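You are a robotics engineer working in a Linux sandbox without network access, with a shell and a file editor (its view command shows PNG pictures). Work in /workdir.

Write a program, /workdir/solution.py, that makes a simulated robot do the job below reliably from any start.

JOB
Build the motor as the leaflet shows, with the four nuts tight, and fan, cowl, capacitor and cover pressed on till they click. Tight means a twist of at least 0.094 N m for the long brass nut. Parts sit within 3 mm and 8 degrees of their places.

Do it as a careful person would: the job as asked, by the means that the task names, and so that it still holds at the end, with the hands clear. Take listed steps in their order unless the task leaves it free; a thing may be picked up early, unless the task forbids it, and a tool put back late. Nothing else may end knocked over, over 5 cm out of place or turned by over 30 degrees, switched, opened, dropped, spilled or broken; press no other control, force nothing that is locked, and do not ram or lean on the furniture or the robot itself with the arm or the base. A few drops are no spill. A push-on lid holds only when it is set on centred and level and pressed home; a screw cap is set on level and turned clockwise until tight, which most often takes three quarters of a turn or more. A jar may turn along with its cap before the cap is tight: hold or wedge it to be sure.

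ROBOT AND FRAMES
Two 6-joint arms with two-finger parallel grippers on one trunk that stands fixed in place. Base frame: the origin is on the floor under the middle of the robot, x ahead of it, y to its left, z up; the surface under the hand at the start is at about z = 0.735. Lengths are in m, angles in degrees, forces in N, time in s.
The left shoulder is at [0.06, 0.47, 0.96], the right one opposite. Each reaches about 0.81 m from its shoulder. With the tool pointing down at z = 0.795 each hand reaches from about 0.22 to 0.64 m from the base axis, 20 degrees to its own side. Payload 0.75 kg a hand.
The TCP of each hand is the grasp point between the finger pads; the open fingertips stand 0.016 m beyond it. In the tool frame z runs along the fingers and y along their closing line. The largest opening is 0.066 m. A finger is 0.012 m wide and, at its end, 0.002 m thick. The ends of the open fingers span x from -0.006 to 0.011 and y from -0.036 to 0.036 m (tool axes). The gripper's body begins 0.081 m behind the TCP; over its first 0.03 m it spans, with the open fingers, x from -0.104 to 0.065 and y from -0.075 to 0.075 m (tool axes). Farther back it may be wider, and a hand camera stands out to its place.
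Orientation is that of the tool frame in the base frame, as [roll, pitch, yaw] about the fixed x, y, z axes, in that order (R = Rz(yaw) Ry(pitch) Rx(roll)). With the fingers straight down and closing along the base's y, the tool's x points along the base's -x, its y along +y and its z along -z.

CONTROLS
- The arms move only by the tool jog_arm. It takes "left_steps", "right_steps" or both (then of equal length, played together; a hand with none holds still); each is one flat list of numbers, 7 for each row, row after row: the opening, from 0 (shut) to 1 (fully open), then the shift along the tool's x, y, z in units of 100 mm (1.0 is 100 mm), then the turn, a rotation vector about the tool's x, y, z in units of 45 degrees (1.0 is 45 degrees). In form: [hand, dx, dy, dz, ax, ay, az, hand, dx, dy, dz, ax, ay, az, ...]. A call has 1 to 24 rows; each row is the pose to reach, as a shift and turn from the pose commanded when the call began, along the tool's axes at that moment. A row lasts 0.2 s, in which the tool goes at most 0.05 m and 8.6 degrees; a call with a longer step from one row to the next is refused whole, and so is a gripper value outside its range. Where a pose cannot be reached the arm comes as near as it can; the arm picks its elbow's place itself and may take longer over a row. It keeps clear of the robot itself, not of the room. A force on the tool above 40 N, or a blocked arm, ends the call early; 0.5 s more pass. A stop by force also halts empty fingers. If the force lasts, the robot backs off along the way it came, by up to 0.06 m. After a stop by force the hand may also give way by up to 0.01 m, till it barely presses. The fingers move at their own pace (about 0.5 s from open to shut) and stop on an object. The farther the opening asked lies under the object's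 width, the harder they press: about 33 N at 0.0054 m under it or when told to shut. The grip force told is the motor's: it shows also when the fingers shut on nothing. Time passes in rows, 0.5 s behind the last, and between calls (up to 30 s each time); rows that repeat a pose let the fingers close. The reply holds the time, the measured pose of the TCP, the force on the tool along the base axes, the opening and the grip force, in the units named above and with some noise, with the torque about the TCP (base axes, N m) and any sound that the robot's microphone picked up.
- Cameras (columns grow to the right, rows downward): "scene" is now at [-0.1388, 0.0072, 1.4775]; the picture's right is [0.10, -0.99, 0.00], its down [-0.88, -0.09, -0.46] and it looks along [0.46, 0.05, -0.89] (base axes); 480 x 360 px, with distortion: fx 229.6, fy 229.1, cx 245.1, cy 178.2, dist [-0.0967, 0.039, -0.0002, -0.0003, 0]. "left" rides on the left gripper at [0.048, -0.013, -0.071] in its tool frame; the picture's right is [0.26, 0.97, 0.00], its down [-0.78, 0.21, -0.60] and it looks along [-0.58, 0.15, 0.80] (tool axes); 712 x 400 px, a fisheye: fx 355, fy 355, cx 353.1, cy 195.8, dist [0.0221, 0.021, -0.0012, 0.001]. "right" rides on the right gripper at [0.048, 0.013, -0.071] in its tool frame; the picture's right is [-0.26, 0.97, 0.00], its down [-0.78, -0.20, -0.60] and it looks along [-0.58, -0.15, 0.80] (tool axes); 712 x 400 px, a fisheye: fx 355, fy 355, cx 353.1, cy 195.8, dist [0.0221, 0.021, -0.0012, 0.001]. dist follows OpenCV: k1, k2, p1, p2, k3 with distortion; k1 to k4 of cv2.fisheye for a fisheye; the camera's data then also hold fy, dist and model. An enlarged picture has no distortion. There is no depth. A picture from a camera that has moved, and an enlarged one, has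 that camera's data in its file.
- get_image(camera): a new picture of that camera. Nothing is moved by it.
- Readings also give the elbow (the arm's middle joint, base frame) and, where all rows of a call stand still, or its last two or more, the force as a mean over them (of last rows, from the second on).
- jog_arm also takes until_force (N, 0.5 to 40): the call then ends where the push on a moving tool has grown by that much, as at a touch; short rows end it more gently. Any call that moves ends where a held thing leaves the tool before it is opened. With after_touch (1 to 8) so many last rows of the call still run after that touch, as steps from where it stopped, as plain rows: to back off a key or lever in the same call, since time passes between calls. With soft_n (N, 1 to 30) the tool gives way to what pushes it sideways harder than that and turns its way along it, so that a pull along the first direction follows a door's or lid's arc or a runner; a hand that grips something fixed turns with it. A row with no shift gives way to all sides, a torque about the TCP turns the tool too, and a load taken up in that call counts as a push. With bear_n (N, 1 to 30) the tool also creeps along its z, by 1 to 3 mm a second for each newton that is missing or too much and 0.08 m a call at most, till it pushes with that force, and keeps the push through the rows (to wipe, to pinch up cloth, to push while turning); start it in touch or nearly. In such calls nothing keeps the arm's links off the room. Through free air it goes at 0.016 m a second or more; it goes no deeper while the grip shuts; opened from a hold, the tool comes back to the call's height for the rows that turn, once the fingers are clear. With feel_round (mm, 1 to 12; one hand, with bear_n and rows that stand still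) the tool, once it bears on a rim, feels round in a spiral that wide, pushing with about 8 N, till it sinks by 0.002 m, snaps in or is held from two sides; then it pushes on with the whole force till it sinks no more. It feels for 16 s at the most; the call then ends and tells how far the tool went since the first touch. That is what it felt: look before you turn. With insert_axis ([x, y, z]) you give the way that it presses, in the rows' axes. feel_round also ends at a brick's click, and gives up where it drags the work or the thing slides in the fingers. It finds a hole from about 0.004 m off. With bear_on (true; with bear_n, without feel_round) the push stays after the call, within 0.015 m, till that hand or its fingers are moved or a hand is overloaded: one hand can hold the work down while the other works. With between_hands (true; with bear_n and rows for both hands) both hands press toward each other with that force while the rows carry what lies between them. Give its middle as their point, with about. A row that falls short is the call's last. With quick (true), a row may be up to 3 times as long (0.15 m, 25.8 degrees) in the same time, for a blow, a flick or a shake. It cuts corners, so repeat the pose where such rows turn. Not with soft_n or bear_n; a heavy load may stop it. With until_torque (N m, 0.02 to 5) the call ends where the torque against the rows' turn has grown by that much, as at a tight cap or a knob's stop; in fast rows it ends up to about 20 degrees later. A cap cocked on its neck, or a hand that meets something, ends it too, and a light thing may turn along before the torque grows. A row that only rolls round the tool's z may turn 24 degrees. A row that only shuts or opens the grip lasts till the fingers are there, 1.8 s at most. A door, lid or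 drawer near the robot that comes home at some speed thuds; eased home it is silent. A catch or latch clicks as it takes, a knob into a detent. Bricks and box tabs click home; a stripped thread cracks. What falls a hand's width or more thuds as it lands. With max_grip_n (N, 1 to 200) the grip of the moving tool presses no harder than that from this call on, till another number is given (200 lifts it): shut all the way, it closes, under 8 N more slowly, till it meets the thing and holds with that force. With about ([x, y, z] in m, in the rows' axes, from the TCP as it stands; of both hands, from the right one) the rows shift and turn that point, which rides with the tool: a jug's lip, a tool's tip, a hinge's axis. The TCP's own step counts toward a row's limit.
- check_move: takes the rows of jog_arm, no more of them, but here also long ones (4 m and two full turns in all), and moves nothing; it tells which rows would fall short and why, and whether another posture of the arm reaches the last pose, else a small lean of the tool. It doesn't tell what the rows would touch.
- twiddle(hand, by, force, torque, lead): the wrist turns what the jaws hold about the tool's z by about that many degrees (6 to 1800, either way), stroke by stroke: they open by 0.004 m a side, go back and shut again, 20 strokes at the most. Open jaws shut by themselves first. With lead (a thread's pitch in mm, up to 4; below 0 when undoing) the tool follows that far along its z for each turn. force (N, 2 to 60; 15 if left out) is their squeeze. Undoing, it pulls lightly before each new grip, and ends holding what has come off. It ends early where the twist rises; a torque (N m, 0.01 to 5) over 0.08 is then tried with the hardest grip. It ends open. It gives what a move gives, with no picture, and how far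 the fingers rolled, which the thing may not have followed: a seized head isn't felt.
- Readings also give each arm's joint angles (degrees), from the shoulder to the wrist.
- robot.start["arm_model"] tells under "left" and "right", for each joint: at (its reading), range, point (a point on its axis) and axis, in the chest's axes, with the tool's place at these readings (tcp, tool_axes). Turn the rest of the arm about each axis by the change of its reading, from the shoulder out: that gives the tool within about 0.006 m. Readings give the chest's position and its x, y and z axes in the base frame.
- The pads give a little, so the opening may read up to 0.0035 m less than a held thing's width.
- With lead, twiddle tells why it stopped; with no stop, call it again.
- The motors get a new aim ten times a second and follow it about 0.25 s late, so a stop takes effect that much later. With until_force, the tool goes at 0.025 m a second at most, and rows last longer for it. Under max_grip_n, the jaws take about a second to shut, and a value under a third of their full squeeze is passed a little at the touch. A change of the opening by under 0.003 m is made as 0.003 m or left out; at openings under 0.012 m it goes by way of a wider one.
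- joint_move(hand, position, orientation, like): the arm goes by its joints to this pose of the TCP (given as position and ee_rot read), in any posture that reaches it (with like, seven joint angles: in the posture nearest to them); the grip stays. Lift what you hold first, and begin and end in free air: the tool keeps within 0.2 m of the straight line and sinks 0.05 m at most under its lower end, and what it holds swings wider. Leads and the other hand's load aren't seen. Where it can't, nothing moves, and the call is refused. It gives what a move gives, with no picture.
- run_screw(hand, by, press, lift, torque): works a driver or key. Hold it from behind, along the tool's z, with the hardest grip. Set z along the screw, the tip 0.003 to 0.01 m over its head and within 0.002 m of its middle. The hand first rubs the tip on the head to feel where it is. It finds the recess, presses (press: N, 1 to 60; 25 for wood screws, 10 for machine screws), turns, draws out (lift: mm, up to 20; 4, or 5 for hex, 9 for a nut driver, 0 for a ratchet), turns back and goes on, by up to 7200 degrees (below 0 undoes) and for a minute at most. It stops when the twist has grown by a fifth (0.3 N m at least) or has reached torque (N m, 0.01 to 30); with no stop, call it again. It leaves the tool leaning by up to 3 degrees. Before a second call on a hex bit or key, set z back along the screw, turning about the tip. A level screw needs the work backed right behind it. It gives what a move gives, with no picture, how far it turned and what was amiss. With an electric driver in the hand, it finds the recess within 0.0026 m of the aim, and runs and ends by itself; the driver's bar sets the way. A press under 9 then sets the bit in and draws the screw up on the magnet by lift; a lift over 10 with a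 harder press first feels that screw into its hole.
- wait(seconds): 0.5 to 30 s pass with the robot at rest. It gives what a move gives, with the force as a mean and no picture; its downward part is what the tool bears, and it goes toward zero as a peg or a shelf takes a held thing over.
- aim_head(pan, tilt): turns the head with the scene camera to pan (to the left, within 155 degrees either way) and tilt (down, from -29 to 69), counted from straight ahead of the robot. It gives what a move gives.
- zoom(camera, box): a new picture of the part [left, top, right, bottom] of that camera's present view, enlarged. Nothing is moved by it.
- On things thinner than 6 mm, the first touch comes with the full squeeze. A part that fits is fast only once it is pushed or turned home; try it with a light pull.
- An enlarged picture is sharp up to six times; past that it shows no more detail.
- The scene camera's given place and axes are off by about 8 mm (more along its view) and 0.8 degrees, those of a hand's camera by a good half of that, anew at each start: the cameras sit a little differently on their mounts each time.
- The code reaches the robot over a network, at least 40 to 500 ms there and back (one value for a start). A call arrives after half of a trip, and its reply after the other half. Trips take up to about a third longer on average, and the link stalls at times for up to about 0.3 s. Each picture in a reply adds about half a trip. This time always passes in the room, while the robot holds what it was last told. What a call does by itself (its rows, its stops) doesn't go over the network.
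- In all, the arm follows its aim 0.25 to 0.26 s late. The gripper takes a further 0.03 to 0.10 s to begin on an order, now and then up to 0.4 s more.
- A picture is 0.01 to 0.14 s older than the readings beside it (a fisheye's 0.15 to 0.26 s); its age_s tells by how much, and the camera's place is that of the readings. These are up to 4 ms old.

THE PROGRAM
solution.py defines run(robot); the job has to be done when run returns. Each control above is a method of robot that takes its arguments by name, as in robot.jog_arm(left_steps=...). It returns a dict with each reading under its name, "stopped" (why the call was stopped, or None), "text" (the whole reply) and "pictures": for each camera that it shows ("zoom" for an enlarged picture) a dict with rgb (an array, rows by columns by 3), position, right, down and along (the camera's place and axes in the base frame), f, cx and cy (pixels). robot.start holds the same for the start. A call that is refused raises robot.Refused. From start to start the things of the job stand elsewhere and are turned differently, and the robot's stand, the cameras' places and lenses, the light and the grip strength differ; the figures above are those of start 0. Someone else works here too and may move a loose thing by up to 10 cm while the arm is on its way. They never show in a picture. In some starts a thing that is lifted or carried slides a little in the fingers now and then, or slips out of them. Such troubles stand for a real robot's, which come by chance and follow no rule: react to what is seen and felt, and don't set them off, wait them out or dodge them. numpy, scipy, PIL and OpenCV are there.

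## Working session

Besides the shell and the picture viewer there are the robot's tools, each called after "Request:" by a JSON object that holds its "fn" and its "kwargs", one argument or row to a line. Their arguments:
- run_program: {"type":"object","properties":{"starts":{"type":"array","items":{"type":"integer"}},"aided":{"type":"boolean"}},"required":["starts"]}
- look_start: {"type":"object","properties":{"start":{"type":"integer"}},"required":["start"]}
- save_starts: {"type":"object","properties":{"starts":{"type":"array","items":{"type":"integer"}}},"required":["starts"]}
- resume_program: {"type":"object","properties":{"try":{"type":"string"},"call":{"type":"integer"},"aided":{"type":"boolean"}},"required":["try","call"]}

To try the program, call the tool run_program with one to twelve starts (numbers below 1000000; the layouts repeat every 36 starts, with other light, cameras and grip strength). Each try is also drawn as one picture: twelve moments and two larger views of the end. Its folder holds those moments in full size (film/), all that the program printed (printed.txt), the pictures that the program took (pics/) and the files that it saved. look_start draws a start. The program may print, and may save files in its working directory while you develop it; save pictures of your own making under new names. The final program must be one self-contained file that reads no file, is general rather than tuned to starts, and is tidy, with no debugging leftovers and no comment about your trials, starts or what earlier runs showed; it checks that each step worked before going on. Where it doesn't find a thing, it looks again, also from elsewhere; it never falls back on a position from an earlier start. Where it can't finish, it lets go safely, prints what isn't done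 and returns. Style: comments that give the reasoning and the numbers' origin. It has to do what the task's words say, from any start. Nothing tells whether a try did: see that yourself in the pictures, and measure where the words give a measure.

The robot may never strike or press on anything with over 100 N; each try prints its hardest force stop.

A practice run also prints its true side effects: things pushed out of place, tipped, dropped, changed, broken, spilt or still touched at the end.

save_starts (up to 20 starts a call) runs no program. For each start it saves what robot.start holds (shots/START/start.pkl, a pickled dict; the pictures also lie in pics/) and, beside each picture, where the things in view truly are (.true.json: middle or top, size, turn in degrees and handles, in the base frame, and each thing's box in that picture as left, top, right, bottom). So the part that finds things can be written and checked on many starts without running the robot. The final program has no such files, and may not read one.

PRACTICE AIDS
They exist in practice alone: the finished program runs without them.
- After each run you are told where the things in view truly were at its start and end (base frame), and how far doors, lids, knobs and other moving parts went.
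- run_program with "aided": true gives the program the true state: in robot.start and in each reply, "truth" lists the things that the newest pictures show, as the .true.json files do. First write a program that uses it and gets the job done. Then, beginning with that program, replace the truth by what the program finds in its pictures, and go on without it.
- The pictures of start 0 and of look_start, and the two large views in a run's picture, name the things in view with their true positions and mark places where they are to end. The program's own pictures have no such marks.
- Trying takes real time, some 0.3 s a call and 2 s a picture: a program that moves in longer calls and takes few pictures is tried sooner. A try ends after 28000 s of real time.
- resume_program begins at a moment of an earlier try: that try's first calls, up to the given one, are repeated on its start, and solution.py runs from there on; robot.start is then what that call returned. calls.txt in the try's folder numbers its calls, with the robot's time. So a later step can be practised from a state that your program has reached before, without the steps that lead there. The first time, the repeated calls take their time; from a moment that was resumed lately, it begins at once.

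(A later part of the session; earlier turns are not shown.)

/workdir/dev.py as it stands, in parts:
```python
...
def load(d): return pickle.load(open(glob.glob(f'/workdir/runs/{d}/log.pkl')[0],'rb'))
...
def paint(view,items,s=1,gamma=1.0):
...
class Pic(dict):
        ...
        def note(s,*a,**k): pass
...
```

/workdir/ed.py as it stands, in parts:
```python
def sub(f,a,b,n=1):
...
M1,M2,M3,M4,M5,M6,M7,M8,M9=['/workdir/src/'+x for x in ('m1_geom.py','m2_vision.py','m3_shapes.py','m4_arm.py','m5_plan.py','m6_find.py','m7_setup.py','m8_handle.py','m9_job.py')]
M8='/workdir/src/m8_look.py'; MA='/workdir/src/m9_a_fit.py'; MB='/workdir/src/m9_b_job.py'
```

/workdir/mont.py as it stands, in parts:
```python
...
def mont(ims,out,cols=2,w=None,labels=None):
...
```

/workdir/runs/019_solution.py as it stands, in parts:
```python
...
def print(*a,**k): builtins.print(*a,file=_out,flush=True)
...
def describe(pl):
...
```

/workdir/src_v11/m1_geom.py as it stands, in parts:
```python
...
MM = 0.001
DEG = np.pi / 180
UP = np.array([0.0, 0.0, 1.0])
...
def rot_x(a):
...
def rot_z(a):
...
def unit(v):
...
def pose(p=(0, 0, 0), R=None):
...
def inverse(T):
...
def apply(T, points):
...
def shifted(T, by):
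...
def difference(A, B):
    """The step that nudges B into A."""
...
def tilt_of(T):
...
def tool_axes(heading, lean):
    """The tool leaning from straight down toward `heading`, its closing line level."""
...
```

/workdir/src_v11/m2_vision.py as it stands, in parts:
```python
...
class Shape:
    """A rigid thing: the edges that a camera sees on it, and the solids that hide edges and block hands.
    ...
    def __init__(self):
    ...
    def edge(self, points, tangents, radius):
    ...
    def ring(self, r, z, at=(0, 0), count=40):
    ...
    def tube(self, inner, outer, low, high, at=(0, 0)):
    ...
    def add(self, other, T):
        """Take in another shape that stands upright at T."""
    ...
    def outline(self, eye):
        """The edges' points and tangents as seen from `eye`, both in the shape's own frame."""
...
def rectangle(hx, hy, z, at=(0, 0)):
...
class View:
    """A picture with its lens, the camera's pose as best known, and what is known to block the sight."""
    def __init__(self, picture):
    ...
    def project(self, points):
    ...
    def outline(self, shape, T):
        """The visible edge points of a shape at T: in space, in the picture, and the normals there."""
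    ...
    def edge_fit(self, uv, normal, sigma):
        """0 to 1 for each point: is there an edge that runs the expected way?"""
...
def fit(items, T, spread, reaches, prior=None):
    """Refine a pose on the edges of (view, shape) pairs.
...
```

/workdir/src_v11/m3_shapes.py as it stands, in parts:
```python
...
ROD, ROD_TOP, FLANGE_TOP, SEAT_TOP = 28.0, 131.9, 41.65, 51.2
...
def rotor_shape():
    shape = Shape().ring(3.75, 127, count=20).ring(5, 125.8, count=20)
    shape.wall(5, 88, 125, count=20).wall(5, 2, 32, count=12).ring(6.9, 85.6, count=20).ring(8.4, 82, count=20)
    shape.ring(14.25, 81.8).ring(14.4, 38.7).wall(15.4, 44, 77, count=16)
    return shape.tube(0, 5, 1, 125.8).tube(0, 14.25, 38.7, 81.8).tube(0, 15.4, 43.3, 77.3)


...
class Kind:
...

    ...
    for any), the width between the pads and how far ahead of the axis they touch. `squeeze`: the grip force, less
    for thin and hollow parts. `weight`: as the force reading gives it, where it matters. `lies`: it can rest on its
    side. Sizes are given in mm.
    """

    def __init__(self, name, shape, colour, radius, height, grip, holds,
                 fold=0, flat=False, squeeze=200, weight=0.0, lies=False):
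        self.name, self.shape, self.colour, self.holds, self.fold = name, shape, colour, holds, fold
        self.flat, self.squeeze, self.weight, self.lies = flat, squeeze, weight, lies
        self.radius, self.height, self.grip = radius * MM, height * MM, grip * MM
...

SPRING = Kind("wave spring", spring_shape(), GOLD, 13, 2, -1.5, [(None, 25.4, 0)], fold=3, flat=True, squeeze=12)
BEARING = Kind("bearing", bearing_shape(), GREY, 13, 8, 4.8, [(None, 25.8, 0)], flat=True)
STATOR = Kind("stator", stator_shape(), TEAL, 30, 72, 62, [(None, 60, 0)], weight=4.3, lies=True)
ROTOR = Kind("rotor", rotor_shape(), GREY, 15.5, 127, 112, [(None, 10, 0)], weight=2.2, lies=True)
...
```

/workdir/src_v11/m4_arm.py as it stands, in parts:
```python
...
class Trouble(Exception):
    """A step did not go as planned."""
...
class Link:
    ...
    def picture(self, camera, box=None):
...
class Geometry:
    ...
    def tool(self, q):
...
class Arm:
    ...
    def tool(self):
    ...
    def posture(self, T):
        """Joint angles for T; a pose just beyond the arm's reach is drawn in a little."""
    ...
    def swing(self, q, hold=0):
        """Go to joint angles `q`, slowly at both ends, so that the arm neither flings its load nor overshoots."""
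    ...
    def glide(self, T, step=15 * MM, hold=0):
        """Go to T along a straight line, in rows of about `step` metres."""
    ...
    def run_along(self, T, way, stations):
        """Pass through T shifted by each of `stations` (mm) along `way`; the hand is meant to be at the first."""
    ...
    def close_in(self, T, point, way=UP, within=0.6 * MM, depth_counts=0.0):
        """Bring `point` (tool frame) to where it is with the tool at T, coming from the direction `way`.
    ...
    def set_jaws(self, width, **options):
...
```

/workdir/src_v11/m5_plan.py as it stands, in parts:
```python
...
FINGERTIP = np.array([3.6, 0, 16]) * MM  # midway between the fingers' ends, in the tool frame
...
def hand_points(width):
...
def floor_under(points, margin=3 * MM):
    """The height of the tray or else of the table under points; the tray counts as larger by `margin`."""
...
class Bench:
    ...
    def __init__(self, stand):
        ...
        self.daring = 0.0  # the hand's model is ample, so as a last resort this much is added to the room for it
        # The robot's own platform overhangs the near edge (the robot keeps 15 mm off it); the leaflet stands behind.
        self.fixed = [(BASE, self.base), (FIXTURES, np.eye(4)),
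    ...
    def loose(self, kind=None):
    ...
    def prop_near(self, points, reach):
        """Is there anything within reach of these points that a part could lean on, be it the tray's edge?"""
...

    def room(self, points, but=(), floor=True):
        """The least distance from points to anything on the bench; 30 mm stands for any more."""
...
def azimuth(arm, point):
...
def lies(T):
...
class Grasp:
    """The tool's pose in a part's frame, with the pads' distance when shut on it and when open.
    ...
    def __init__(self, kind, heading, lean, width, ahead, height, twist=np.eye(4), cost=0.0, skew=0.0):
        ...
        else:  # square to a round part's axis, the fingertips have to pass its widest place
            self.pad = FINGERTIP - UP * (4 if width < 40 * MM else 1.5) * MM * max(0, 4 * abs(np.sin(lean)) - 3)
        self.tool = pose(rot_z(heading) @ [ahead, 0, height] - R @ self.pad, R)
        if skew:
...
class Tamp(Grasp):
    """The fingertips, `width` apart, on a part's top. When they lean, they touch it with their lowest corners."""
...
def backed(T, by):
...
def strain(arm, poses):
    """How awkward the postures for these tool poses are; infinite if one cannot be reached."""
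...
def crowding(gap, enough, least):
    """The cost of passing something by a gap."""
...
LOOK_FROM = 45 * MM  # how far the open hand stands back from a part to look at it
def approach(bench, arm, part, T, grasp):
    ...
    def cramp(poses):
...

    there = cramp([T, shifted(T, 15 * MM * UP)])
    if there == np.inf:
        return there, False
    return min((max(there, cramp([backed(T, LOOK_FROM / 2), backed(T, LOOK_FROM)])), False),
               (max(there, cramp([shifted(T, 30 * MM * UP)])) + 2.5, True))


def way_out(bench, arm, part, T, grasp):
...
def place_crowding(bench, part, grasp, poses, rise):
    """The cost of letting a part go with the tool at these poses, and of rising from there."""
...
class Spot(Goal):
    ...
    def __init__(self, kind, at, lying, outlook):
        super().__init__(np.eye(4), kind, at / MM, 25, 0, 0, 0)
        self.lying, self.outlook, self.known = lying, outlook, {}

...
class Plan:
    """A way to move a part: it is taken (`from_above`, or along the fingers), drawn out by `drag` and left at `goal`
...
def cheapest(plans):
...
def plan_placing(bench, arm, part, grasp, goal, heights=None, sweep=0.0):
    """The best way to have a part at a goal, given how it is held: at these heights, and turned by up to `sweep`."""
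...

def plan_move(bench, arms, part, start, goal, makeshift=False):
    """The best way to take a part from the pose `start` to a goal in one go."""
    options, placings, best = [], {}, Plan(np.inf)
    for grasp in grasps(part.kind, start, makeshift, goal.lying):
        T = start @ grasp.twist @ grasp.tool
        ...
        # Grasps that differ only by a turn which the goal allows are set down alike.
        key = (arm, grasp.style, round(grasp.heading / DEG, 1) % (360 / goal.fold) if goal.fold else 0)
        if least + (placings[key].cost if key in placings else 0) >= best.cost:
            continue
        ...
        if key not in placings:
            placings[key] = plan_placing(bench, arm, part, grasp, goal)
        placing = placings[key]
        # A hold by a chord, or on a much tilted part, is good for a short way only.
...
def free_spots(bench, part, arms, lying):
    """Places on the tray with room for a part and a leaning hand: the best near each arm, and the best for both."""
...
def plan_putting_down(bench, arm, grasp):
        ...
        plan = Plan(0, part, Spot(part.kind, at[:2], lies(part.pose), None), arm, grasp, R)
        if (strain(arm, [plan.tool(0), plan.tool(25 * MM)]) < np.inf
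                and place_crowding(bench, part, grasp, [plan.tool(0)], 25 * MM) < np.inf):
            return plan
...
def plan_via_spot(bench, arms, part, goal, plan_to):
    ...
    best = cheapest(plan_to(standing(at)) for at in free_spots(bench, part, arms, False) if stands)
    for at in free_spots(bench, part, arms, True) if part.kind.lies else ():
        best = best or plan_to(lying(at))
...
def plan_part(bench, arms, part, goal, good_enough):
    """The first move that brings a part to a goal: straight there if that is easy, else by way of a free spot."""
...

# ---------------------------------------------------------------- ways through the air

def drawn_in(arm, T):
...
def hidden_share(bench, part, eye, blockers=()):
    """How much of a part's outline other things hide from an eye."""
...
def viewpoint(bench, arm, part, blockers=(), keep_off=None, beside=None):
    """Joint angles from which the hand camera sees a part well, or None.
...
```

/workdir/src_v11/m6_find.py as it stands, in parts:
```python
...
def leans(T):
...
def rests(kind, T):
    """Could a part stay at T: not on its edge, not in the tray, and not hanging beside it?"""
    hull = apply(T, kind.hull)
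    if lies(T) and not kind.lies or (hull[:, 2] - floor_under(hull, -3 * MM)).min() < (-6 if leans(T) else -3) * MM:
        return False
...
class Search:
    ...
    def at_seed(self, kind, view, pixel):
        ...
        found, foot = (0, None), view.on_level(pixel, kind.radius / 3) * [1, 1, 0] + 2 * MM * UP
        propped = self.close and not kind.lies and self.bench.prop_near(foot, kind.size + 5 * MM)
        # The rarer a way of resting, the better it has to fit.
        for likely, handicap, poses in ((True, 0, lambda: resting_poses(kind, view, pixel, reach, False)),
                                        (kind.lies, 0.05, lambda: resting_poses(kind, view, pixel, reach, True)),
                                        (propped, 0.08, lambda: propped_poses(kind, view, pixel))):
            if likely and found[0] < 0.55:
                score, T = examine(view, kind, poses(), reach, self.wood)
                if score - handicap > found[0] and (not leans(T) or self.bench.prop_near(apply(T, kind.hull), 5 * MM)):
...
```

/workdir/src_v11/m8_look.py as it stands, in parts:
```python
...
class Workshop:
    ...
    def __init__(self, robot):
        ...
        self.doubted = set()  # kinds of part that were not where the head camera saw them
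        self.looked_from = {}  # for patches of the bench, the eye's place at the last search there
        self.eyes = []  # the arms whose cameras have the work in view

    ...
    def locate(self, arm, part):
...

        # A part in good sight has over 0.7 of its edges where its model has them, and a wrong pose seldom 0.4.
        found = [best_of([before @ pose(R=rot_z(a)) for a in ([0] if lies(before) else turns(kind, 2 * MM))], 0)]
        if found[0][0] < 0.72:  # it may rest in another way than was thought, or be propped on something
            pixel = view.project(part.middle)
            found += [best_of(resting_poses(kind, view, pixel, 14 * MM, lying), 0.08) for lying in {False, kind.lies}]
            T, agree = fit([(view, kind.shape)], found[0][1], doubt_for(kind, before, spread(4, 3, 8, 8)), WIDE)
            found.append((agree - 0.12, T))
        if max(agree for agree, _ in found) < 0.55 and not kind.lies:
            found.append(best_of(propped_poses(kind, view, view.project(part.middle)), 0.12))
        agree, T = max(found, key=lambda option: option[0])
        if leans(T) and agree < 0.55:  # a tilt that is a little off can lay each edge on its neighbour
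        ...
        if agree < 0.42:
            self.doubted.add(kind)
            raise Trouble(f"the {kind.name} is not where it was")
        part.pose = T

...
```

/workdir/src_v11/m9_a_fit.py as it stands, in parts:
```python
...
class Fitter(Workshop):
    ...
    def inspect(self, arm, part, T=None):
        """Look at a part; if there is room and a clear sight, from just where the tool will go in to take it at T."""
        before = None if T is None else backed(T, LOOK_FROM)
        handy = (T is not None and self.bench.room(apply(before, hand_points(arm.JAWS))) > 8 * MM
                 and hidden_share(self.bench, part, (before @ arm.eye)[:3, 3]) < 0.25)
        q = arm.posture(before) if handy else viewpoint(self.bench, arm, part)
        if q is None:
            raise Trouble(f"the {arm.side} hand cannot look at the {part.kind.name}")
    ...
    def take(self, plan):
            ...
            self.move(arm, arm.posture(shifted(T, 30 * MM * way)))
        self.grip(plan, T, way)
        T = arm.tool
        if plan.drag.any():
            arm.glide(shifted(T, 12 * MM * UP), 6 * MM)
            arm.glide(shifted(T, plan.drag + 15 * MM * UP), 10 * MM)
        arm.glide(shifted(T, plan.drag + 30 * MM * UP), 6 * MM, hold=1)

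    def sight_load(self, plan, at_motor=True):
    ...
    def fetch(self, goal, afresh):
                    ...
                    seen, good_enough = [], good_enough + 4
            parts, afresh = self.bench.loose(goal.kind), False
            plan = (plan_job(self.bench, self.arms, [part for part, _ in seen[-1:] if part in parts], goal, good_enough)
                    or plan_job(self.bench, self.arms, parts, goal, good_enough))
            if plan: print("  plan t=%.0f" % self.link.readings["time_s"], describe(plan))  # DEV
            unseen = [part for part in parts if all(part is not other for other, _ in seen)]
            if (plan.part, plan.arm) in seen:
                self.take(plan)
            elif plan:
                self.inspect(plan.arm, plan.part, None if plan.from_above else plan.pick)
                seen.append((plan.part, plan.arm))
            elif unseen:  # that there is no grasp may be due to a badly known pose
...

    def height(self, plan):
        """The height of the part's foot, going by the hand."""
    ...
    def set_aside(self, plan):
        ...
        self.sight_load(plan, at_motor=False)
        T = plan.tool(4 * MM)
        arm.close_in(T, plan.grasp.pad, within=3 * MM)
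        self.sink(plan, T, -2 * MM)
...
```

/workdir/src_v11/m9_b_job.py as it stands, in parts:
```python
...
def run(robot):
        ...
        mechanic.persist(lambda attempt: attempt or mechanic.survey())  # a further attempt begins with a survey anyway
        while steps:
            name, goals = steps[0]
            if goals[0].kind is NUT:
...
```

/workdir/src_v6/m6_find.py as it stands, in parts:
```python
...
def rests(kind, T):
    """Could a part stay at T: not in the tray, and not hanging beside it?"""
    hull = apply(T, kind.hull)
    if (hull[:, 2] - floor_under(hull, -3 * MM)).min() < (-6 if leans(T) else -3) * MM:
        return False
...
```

```bash
cd /workdir; cat ed.py; cat > tmp/rot.py <<'E'
import sys; sys.path.insert(0,'.')
from dev import *
def pic(run,n,M):
    j=json.load(open(f'runs/{run}/pics/{n:03d}_zoom.json')); j['rgb']=cv2.imread(f'runs/{run}/pics/{n:03d}_zoom.png')[:,:,::-1].copy()
    v=View(j); v.camera=pose(-np.array(M))@v.given; return v
if __name__=='__main__':
  ims=[]
  for n,px in ((247,(0.572,0.51)),(257,(0.535,0.48)),(271,(0.53,0.45))):
    v=pic('025_start51',n,[0.442,-0.1,0.747]); px=np.array(px)*712
    G=slide(v,ROTOR,resting_poses(ROTOR,v,px,14*MM,True),14*MM,0.7*MM)[:6]; out=[]
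    for T in G:
        T,a=fit([(v,ROTOR.shape)],T,spread(15,15,5,8),np.r_[WIDE[:3],WIDE]); out.append((a,T))
    out.sort(key=lambda o:-o[0]); print(n,[(round(a,2),round(np.arctan2(T[1,2],T[0,2])/DEG)) for a,T in out])
    ims.append(paint(v,[(ROTOR.shape,out[0][1])],2)[int(2*px[1])-420:int(2*px[1])+420,int(2*px[0])-450:int(2*px[0])+450])
  mont(ims,'tmp/m.png',2)
E
python3 tmp/rot.py
```

```text
def sub(f,a,b,n=1):
    t=open(f).read(); assert t.count(a)>=1,(f,a); open(f,'w').write(t.replace(a,b) if n==0 else t.replace(a,b,n))
def between(f,a,b,new):
    t=open(f).read(); i=t.index(a); j=t.index(b,i) if b else len(t); open(f,'w').write(t[:i]+new+t[j:])
M1,M2,M3,M4,M5,M6,M7,M8,M9=['/workdir/src/'+x for x in ('m1_geom.py','m2_vision.py','m3_shapes.py','m4_arm.py','m5_plan.py','m6_find.py','m7_setup.py','m8_handle.py','m9_job.py')]
M8='/workdir/src/m8_look.py'; MA='/workdir/src/m9_a_fit.py'; MB='/workdir/src/m9_b_job.py'
247 [(np.float64(0.69), -51), (np.float64(0.58), 129), (np.float64(0.29), -57), (np.float64(0.23), 121), (np.float64(0.22), 139), (np.float64(0.21), -40)]
257 [(np.float64(0.54), -55), (np.float64(0.46), 126), (np.float64(0.39), -58), (np.float64(0.33), 130), (np.float64(0.27), 137), (np.float64(0.22), -43)]
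271 [(np.float64(0.66), -51), (np.float64(0.41), 134), (np.float64(0.32), 159), (np.float64(0.3), 142), (np.float64(0.3), -57), (np.float64(0.24), -20)]
```

View /workdir/tmp/m.png

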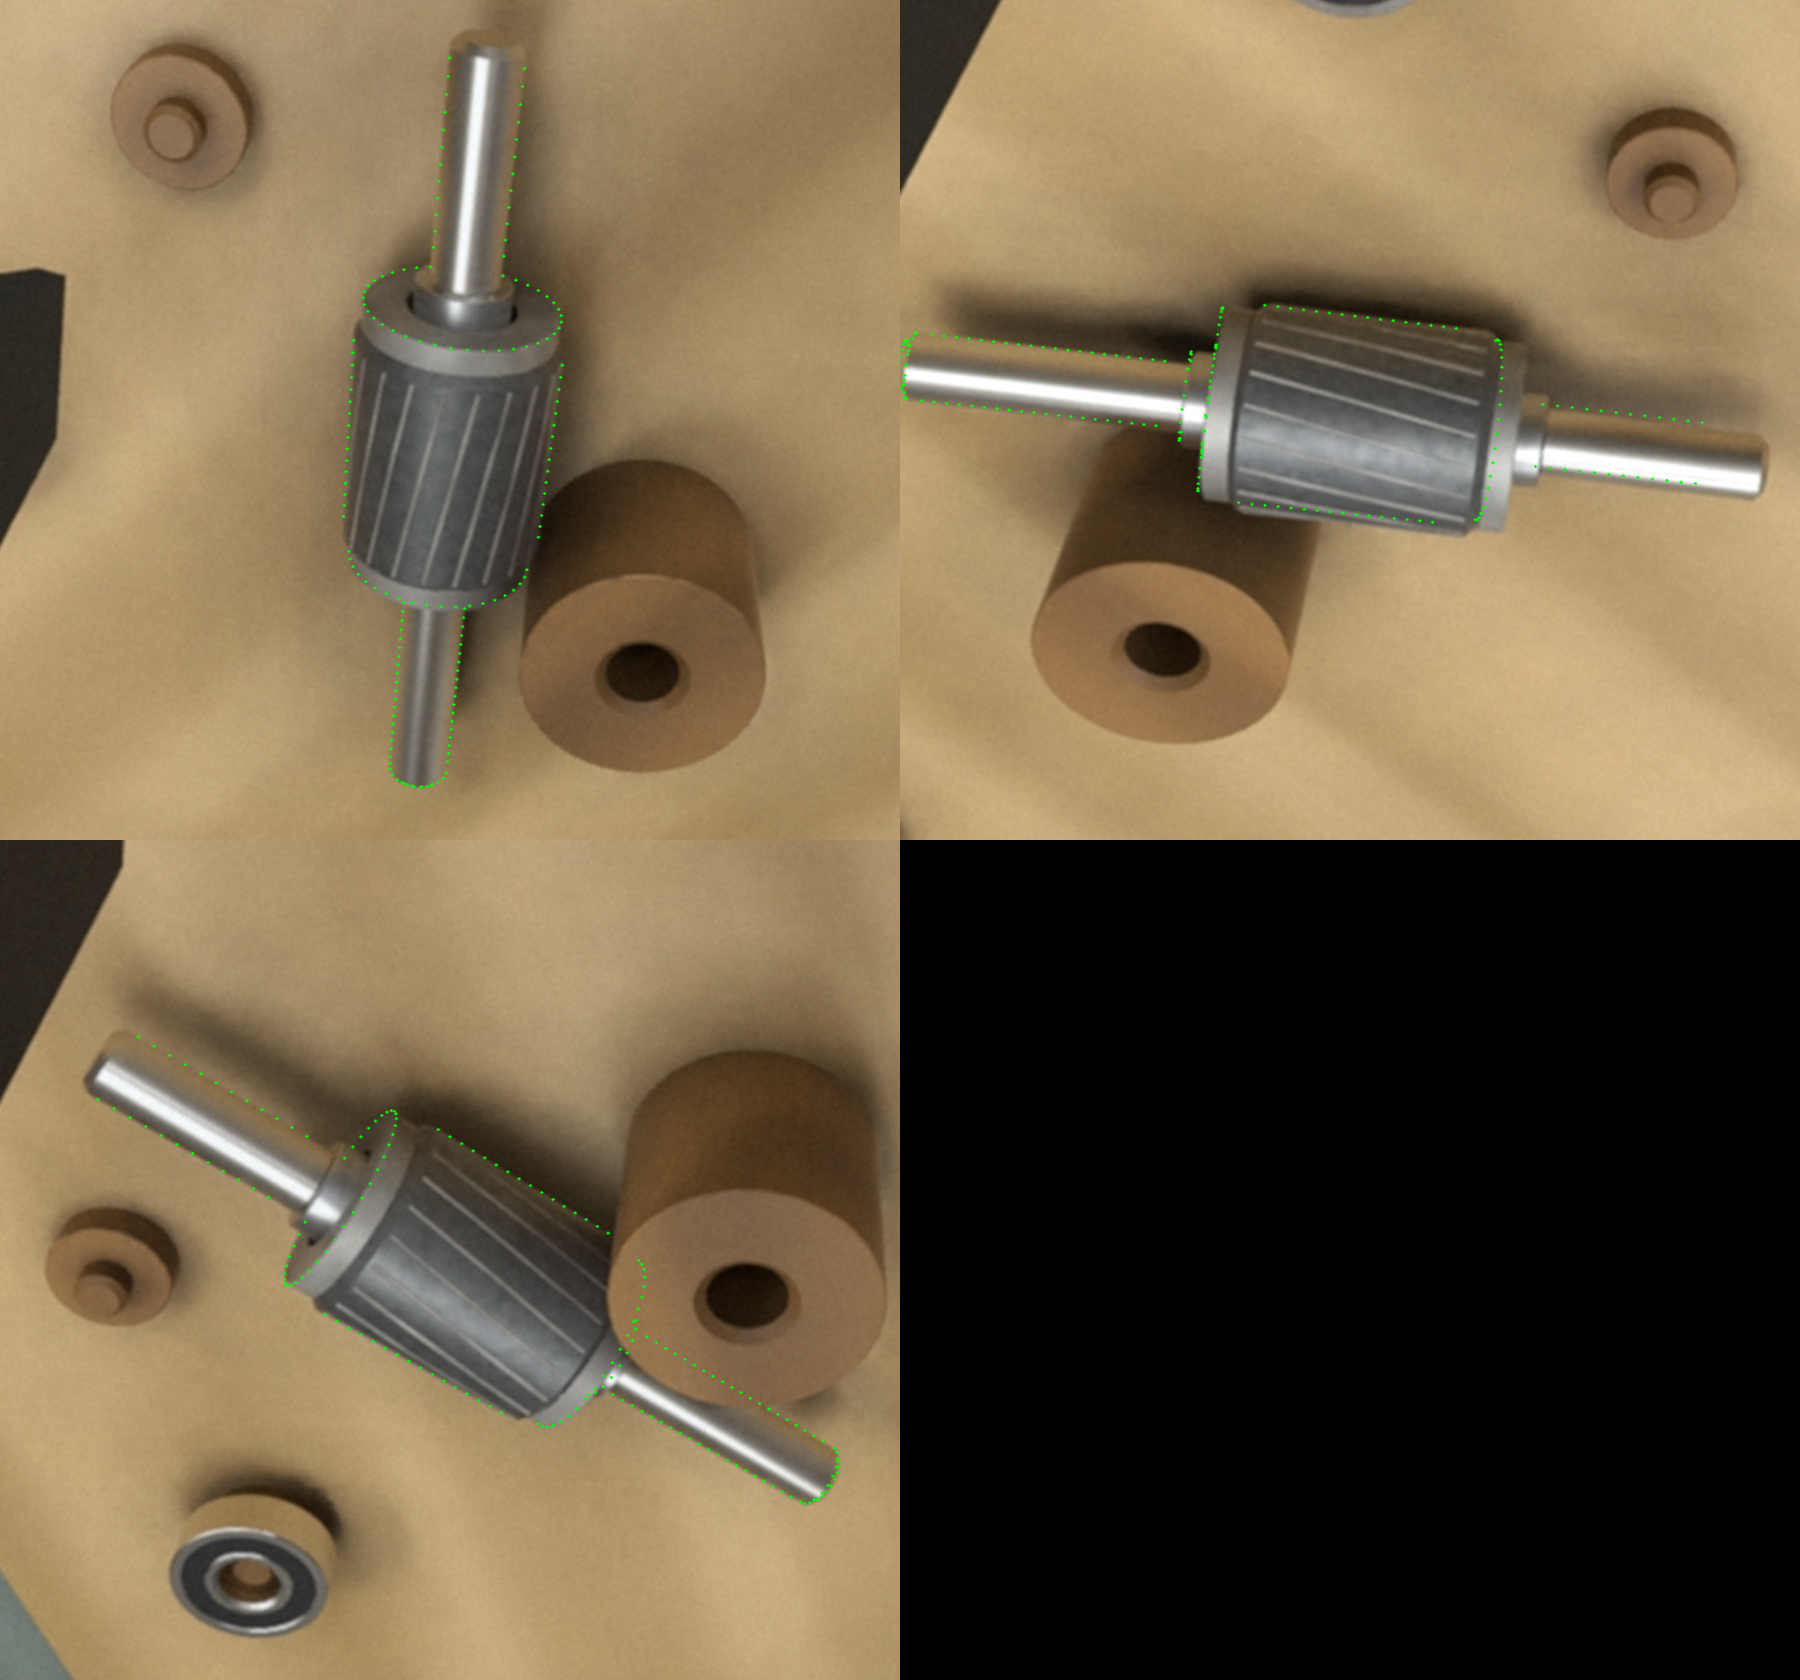

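```bash
cd /workdir; cp -r src src_v11b; cat > tmp/e.py <<'E'
from ed import *
# ---- shapes
sub(M3,'''    shape = Shape().ring(3.75, 127, count=20).ring(5, 125.8, count=20)
''','''    shape = Shape().ring(3.75, 127, count=20).ring(5, 125.8, count=20)
    shape.ring(3.75, 0, count=20).ring(5, 1.2, count=20).ring(6.9, 34.8, count=20)
''')
sub(M3,'[(None, 25.4, 0)], fold=3, flat=True, squeeze=12)','[(None, 25.4, 0)], fold=3, flat=True, squeeze=12)')
sub(M3,'''    for thin and hollow parts. `weight`: as the force reading gives it, where it matters. `lies`: it can rest on its
    side. Sizes are given in mm.''','''    for thin and hollow parts. `weight`: as the force reading gives it, where it matters. Sizes are given in mm.''')
sub(M3,'''    def __init__(self, name, shape, colour, radius, height, grip, holds,
                 fold=0, flat=False, squeeze=200, weight=0.0, lies=False):''','''    def __init__(self, name, shape, colour, radius, height, grip, holds, fold=0, flat=False, squeeze=200, weight=0.0):''')
sub(M3,'self.flat, self.squeeze, self.weight, self.lies = flat, squeeze, weight, lies','self.flat, self.squeeze, self.weight = flat, squeeze, weight')
sub(M3,', lies=True)',')',0)

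# ---- planning
sub(M5,'''        # The robot's own platform''','''        self.failed = []  # the grasps that have failed, each as its arm and the tool's pose
        # The robot's own platform''')
sub(M5,'''    def room(self, points, but=(), floor=True):''','''    def distrust(self, arm, T):
        """The cost of trying a grasp that is like others which have failed."""
        steps = [difference(T, other) for by, other in self.failed if by is arm]
        return sum(4 * max(0, 1 - np.linalg.norm(step[3:]) / (20 * DEG))
                   for step in steps if np.linalg.norm(step[:3]) < 20 * MM)

    def room(self, points, but=(), floor=True):''')
sub(M5,'''    there = cramp([T, shifted(T, 15 * MM * UP)])
    if there == np.inf:
        return there, False
    return min((max(there, cramp([backed(T, LOOK_FROM / 2), backed(T, LOOK_FROM)])), False),
               (max(there, cramp([shifted(T, 30 * MM * UP)])) + 2.5, True))
''','''    there = cramp([T, shifted(T, 15 * MM * UP)])
    if there == np.inf:
        return there, False
    cost, from_above = min((max(there, cramp([backed(T, LOOK_FROM / 2), backed(T, LOOK_FROM)])), False),
                           (max(there, cramp([shifted(T, 30 * MM * UP)])) + 2.5, True))
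    return cost + bench.distrust(arm, T), from_above
''')
sub(M5,'''            self.pad = FINGERTIP - UP * (4 if width < 40 * MM else 1.5) * MM * max(0, 4 * abs(np.sin(lean)) - 3)
''','''            past = 6.5 if kind is ROTOR else 4 if width < 40 * MM else 1.5
            self.pad = FINGERTIP - UP * past * MM * max(0, 4 * abs(np.sin(lean)) - 3) * (kind is not ROTOR or lean > 1.1)
''') if False else None
sub(M5,'''        super().__init__(np.eye(4), kind, at / MM, 25, 0, 0, 0)
''','''        # Where the fingertips reach below a thin ring, it has to drop the last few millimetres.
        super().__init__(np.eye(4), kind, at / MM, 25, 0, max(0, 3 - kind.grip / MM) * (kind.grip < 0), 0)
''')
sub(M5,'''        if (strain(arm, [plan.tool(0), plan.tool(25 * MM)]) < np.inf
                and place_crowding(bench, part, grasp, [plan.tool(0)], 25 * MM) < np.inf):''','''        if (strain(arm, [plan.tool(0), plan.tool(25 * MM)]) < np.inf
                and place_crowding(bench, part, grasp, [plan.tool(plan.goal.release)], 25 * MM) < np.inf):''')
sub(M5,'''def plan_move(bench, arms, part, start, goal, makeshift=False):
    """The best way to take a part from the pose `start` to a goal in one go."""
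    options, placings, best = [], {}, Plan(np.inf)
''','''def hung(arm, start, grasp):
    """The tool's pose when a rotor that lay at `start` hangs upright in this grasp, above where it is taken."""
    foot = apply(start, ROTOR.grip * UP) * [1, 1, 0] + 30 * MM * UP
    return pose(foot, rot_z(azimuth(arm, foot))) @ grasp.tool


def plan_hanging(bench, arm, part, start, goal):
    """The best way to place a rotor that lies at `start`. It swings upright in the fingers, so any lean can be had."""
    plans = []
    for lean in np.arange(0, 61, 10) * DEG:
        plans.append(plan_placing(bench, arm, part, Grasp(ROTOR, 0, lean, 10 * MM, 0, ROTOR.grip), goal))
        if plans[-1]:
            plans[-1].cost += (lean / (30 * DEG)) ** 2 + strain(arm, [hung(arm, start, plans[-1].grasp)])
    return cheapest(plans)


def swings_up(part, start, goal):
    return part.kind is ROTOR and lies(start) and not goal.lying


def plan_move(bench, arms, part, start, goal, makeshift=False):
    """The best way to take a part from the pose `start` to a goal in one go."""
    options, placings, best, swings = [], {}, Plan(np.inf), swings_up(part, start, goal)
''')
sub(M5,'''        key = (arm, grasp.style, round(grasp.heading / DEG, 1) % (360 / goal.fold) if goal.fold else 0)
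''','''        key = arm if swings else (arm, grasp.style, goal.fold and round(grasp.heading / DEG, 1) % (360 / goal.fold))
''')
sub(M5,'''            placings[key] = plan_placing(bench, arm, part, grasp, goal)
''','''            placings[key] = (plan_hanging(bench, arm, part, start, goal) if swings
                             else plan_placing(bench, arm, part, grasp, goal))
''')
sub(M5,'''    for at in free_spots(bench, part, arms, True) if part.kind.lies else ():''','''    for at in () if part.kind.flat else free_spots(bench, part, arms, True):''')
sub(M5,'''# ---------------------------------------------------------------- ways through the air
''','''def shut_in(bench, arms, part):
    """Is a loose part much harder to take up once the motor has grown to its full size?"""
    motor = Shape().tube(0, 30, FLANGE_TOP, 153)
    for x, y, _ in rectangle(ROD, ROD, 0):
        motor.tube(0, 8, 114, 140, (x, y))
    bench.fixed.append((motor, bench.base))
    later = plan_part(bench, arms, part, None, 12).cost
    bench.fixed.pop()
    return later > 9 and later > plan_part(bench, arms, part, None, 12).cost + 3


def plan_toppling(bench, arms, part):
    """The arm that best pushes over a flat part on its edge, the tool's first pose, and the way of the push."""
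    kind, top, hand, options = part.kind, unit(part.pose[:3, 2] * [1, 1, 0]), hand_points(0), []
    ways = [-top] if kind.radius > 20 * MM else [-top, top]  # the small rings are alike on both sides
    for arm, way, turn, lean in itertools.product(arms, ways, np.arange(-60, 61, 20) * DEG, np.arange(0, 46, 15) * DEG):
        R = tool_axes(azimuth(arm, part.middle) + turn, lean)
        T = pose(part.middle + 0.4 * kind.radius * UP - R @ Tamp(kind, lean, 0).pad, R)
        start = shifted(T, -(kind.height / 2 + 16 * MM) * way)
        path = [shifted(start, 30 * MM * UP), start, T, shifted(T, 0.8 * kind.radius * way)]
        rooms = [bench.room(apply(X, hand), [part] * (k > 1), floor=False) for k, X in enumerate(path)]
        fallen = bench.room((part.middle + 1.5 * kind.radius * way)[None], [part], floor=False)
        cost = strain(arm, path) + lean + crowding(min(rooms), 8 * MM, 2 * MM) + crowding(fallen, kind.radius, -np.inf)
        options.append((cost + bench.distrust(arm, start), arm, start, way))
    cost, *best = min(options, key=lambda option: option[0])
    if cost == np.inf:
        raise Trouble(f"no hand can push the {kind.name} over")
    return best


# ---------------------------------------------------------------- ways through the air
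''')

# ---- finding
sub(M6,'''    """Could a part stay at T: not on its edge, not in the tray, and not hanging beside it?"""
    hull = apply(T, kind.hull)
    if lies(T) and not kind.lies or (hull[:, 2] - floor_under(hull, -3 * MM)).min() < (-6 if leans(T) else -3) * MM:''',
'''    """Could a part stay at T: not in the tray, and not hanging beside it?"""
    hull = apply(T, kind.hull)
    if (hull[:, 2] - floor_under(hull, -3 * MM)).min() < (-6 if leans(T) else -3) * MM:''')
sub(M6,'''        propped = self.close and not kind.lies and self.bench.prop_near(foot, kind.size + 5 * MM)
        # The rarer a way of resting, the better it has to fit.
        for likely, handicap, poses in ((True, 0, lambda: resting_poses(kind, view, pixel, reach, False)),
                                        (kind.lies, 0.05, lambda: resting_poses(kind, view, pixel, reach, True)),
                                        (propped, 0.08, lambda: propped_poses(kind, view, pixel))):
            if likely and found[0] < 0.55:
''','''        propped = self.close and kind.flat and self.bench.prop_near(foot, kind.size + 5 * MM)
        lying = 0.35 * self.close if kind.flat else 0.55
        # The rarer a way of resting, the worse the others have to fit for it to be tried, and the better itself.
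        for below, handicap, poses in ((0.55, 0, lambda: resting_poses(kind, view, pixel, reach, False)),
                                       (0.55 * propped, 0.08, lambda: propped_poses(kind, view, pixel)),
                                       (lying, 0.05, lambda: resting_poses(kind, view, pixel, reach, True))):
            if found[0] < below:
''')

# ---- looking
sub(M8,'''        self.looked_from = {}  # for patches of the bench, the eye's place at the last search there
''','''        self.looked_from = {}  # for patches of the bench and for kinds of part, the eye's place at the last vain look
''')
sub(M8,'''        # A part in good sight has over 0.7 of its edges where its model has them, and a wrong pose seldom 0.4.
        found = [best_of([before @ pose(R=rot_z(a)) for a in ([0] if lies(before) else turns(kind, 2 * MM))], 0)]
        if found[0][0] < 0.72:  # it may rest in another way than was thought, or be propped on something
            pixel = view.project(part.middle)
            found += [best_of(resting_poses(kind, view, pixel, 14 * MM, lying), 0.08) for lying in {False, kind.lies}]
            T, agree = fit([(view, kind.shape)], found[0][1], doubt_for(kind, before, spread(4, 3, 8, 8)), WIDE)
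            found.append((agree - 0.12, T))
        if max(agree for agree, _ in found) < 0.55 and not kind.lies:
            found.append(best_of(propped_poses(kind, view, view.project(part.middle)), 0.12))
''','''        guesses = [before @ pose(R=rot_z(a)) for a in ([0] if lies(before) else turns(kind, 2 * MM))]
        if kind is ROTOR and lies(before):  # its core sits only 3 mm off its middle, so its ends are easily mixed up
            guesses.append(before @ pose(120.5 * MM * UP, rot_x(np.pi)))
        # A part in good sight has over 0.7 of its edges where its model has them, and a wrong pose seldom 0.4.
        found, pixel = [best_of(guesses, 0)], view.project(part.middle)
        if found[0][0] < 0.72:  # it may rest in another way than was thought, or be propped on something
            found += [best_of(resting_poses(kind, view, pixel, 14 * MM, lying), 0.08)
                      for lying in {False, not kind.flat}]
            T, agree = fit([(view, kind.shape)], found[0][1], doubt_for(kind, before, spread(4, 3, 8, 8)), WIDE)
            found.append((agree - 0.12, T))
        if kind.flat and max(agree for agree, _ in found) < 0.55:
            found.append(best_of(propped_poses(kind, view, pixel), 0.12))
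        if kind.flat and max(agree for agree, _ in found) < 0.42:
            found.append(best_of(resting_poses(kind, view, pixel, 14 * MM, True), 0.12))
''')
sub(M8,'''            self.doubted.add(kind)
''','''            self.doubted.add(kind)
            self.looked_from[kind] = view.camera[:3, 3]
''')

# ---- handling
sub(MA,'''        before = None if T is None else backed(T, LOOK_FROM)
        handy = (T is not None and self.bench.room(apply(before, hand_points(arm.JAWS))) > 8 * MM
                 and hidden_share(self.bench, part, (before @ arm.eye)[:3, 3]) < 0.25)
        q = arm.posture(before) if handy else viewpoint(self.bench, arm, part)
''','''        before, vain = None if T is None else backed(T, LOOK_FROM), self.looked_from.pop(part.kind, None)
        # From so near, a lying rotor would not be all in the picture.
        handy = (T is not None and vain is None and not (part.kind is ROTOR and lies(part.pose))
                 and self.bench.room(apply(before, hand_points(arm.JAWS))) > 8 * MM
                 and hidden_share(self.bench, part, (before @ arm.eye)[:3, 3]) < 0.25)
        q = arm.posture(before) if handy else viewpoint(self.bench, arm, part, beside=vain)
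''')
sub(MA,'''        self.grip(plan, T, way)
        T = arm.tool
        if plan.drag.any():
            arm.glide(shifted(T, 12 * MM * UP), 6 * MM)
            arm.glide(shifted(T, plan.drag + 15 * MM * UP), 10 * MM)
        arm.glide(shifted(T, plan.drag + 30 * MM * UP), 6 * MM, hold=1)
''','''        self.bench.failed.append((arm, T))
        self.grip(plan, T, way)
        self.bench.failed.pop()
        T, swings = arm.tool, swings_up(plan.part, plan.part.pose, plan.goal)
        if plan.drag.any():
            arm.glide(shifted(T, 12 * MM * UP), 6 * MM)
            arm.glide(shifted(T, plan.drag + 15 * MM * UP), 10 * MM)
        if swings:
            self.dangle(plan)
        else:
            arm.glide(shifted(T, plan.drag + 30 * MM * UP), 6 * MM, hold=1)

    def dangle(self, plan):
        """Stand up a rotor that was taken lying: in a light grip, it swings about the line between the pads."""
        arm, start = plan.arm, plan.arm.tool @ plan.arm.held
        placing = plan_hanging(self.bench, arm, plan.part, start, plan.goal) or plan_hanging(
            self.bench, arm, plan.part, plan.part.pose, plan.goal)
        end, pad = hung(arm, start, placing.grasp), plan.grasp.pad
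        # It is raised, turned to face the arm in a firm grip, and left to hang while the hand takes its lean.
        facing = tool_axes(azimuth(arm, end[:3, 3]), np.pi - tilt_of(arm.tool))
        for R, squeeze in ((arm.tool[:3, :3], 7), (facing, ROTOR.squeeze), (end[:3, :3], 7)):
            T = pose(apply(end, placing.grasp.pad) - R @ pad, R)
            arm.set_jaws(0, max_grip_n=squeeze)
            arm.glide(T, 6 * MM, hold=3) if squeeze < 10 else arm.swing(arm.posture(T))
            self.link.robot.note("dangle", plan=None); getattr(self, "peek", lambda *a: 0)(arm)  # DEV
        arm.set_jaws(0, max_grip_n=ROTOR.squeeze)
        plan.grasp, plan.R = placing.grasp, placing.R
        arm.held = shifted(inverse(plan.grasp.tool), pad - plan.grasp.pad)

    def topple(self, part):
        """Push over a flat part that has landed on its edge."""
        arm, T, way = plan_toppling(self.bench, self.arms, part)
        kind = part.kind
        self.bench.failed.append((arm, T))  # should it still stand afterwards, it is pushed in another way
        self.park(self.other(arm))
        self.shape_hand(arm, 0)
        self.move(arm, arm.posture(shifted(T, 30 * MM * UP)))
        arm.close_in(T, FINGERTIP, within=2 * MM, depth_counts=1)
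        arm.run_along(T, way, np.linspace(0, 16 + (kind.height / 2 + 0.8 * kind.radius) / MM, 10))
        arm.glide(shifted(arm.tool, 40 * MM * UP), 8 * MM)
        at = part.middle + (kind.radius + kind.height / 2) * way
        part.pose = set_down(kind, np.eye(3), at, floor_under(at, 0))
''')
sub(MA,'''            parts, afresh = self.bench.loose(goal.kind), False
            plan = (''','''            parts, afresh = self.bench.loose(goal.kind), False
            on_edge = [part for part in parts if part.kind.flat and lies(part.pose)]
            if on_edge:
                self.inspect(self.by_reach(on_edge[0].middle)[0], on_edge[0])
                if lies(on_edge[0].pose):
                    self.topple(on_edge[0])
                    self.inspect(self.by_reach(on_edge[0].middle)[0], on_edge[0])
                seen = []
                continue
            plan = (''')
sub(MA,'''    def height(self, plan):''','''    def make_room(self):
        """While the motor is low, move the parts that it would later keep the hands from to free spots."""
        for arm in self.arms:
            if arm.load:
                self.set_aside(self.plan_load(arm, None))
        for part in self.bench.loose():
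            # The hand's rail and housing reach up to 0.15 m from its fingertips.
            if part.kind is not STATOR and np.linalg.norm(part.middle) < 0.19 and shut_in(self.bench, self.arms, part):
                self.inspect(plan_part(self.bench, self.arms, part, None, 12).arm, part)
                plan = plan_part(self.bench, self.arms, part, None, 12)
                if plan:
                    print("  early t=%.0f" % self.link.readings["time_s"], describe(plan))  # DEV
                    self.take(plan)
                    self.set_aside(self.plan_load(plan.arm, None))

    def height(self, plan):''')
sub(MA,'''        T = plan.tool(4 * MM)
''','''        T = plan.tool(spot.release + 4 * MM)
''')
sub(MB,'''        while steps:
''','''        mechanic.persist(lambda attempt: attempt > 2 or mechanic.make_room())  # the job may well be done without
        while steps:
''')
E
PYTHONPATH=. python3 tmp/e.py; grep -n "\.lies" src/*.py; python3 wrapl.py; cat > tmp/rot2.py <<'E'
import sys; sys.path.insert(0,'.'); sys.path.insert(0,'tmp')
from rot import *
for n,px in ((247,(0.572,0.51)),(257,(0.535,0.48)),(271,(0.53,0.45))):
    v=pic('025_start51',n,[0.442,-0.1,0.747]); px=np.array(px)*712
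    G=slide(v,ROTOR,resting_poses(ROTOR,v,px,14*MM,True),14*MM,0.7*MM)[:4]; out=[]
    for T in G:
        T,a=fit([(v,ROTOR.shape)],T,spread(15,15,5,8),np.r_[WIDE[:3],WIDE,WIDE]); out.append((a,T))
    out.sort(key=lambda o:-o[0]); print(n,[(round(float(a),2),round(np.arctan2(T[1,2],T[0,2])/DEG)) for a,T in out]); T=out[0][1]
    for name,sh in (('foot',lambda z:Shape().ring(3.75,z,count=20).ring(5,1.2+z,count=20).tube(0,5,1+z,30)),('collar',lambda z:Shape().ring(6.9,34.8+z,count=30).tube(0,5,1,125).tube(0,14.25,38.7,81.8))):
        print('  ',name,[round(float(v.edge_fit(*v.outline(sh(z),T)[1:],1.0).mean()),2) for z in np.arange(-2,2.1,.5)])
E
python3 tmp/rot2.py
```

```text
247 [(0.65, -51), (0.56, 129), (0.33, -56), (0.26, 121)]
   foot [0.05, 0.07, 0.0, 0.1, 0.28, 0.11, 0.05, 0.12, 0.11]
   collar [0.01, 0.05, 0.25, 0.41, 0.34, 0.11, 0.08, 0.09, 0.1]
257 [(0.47, -52), (0.43, 124), (0.36, -57), (0.33, 130)]
   foot [0.06, 0.06, 0.06, 0.06, 0.06, 0.06, 0.07, 0.07, 0.07]
   collar [0.03, 0.03, 0.01, 0.04, 0.26, 0.28, 0.07, 0.0, 0.0]
271 [(0.62, -50), (0.37, 136), (0.29, 141), (0.28, -21)]
   foot [0.03, 0.15, 0.1, 0.33, 0.54, 0.24, 0.17, 0.16, 0.05]
   collar [0.0, 0.02, 0.13, 0.26, 0.21, 0.14, 0.09, 0.07, 0.07]
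```

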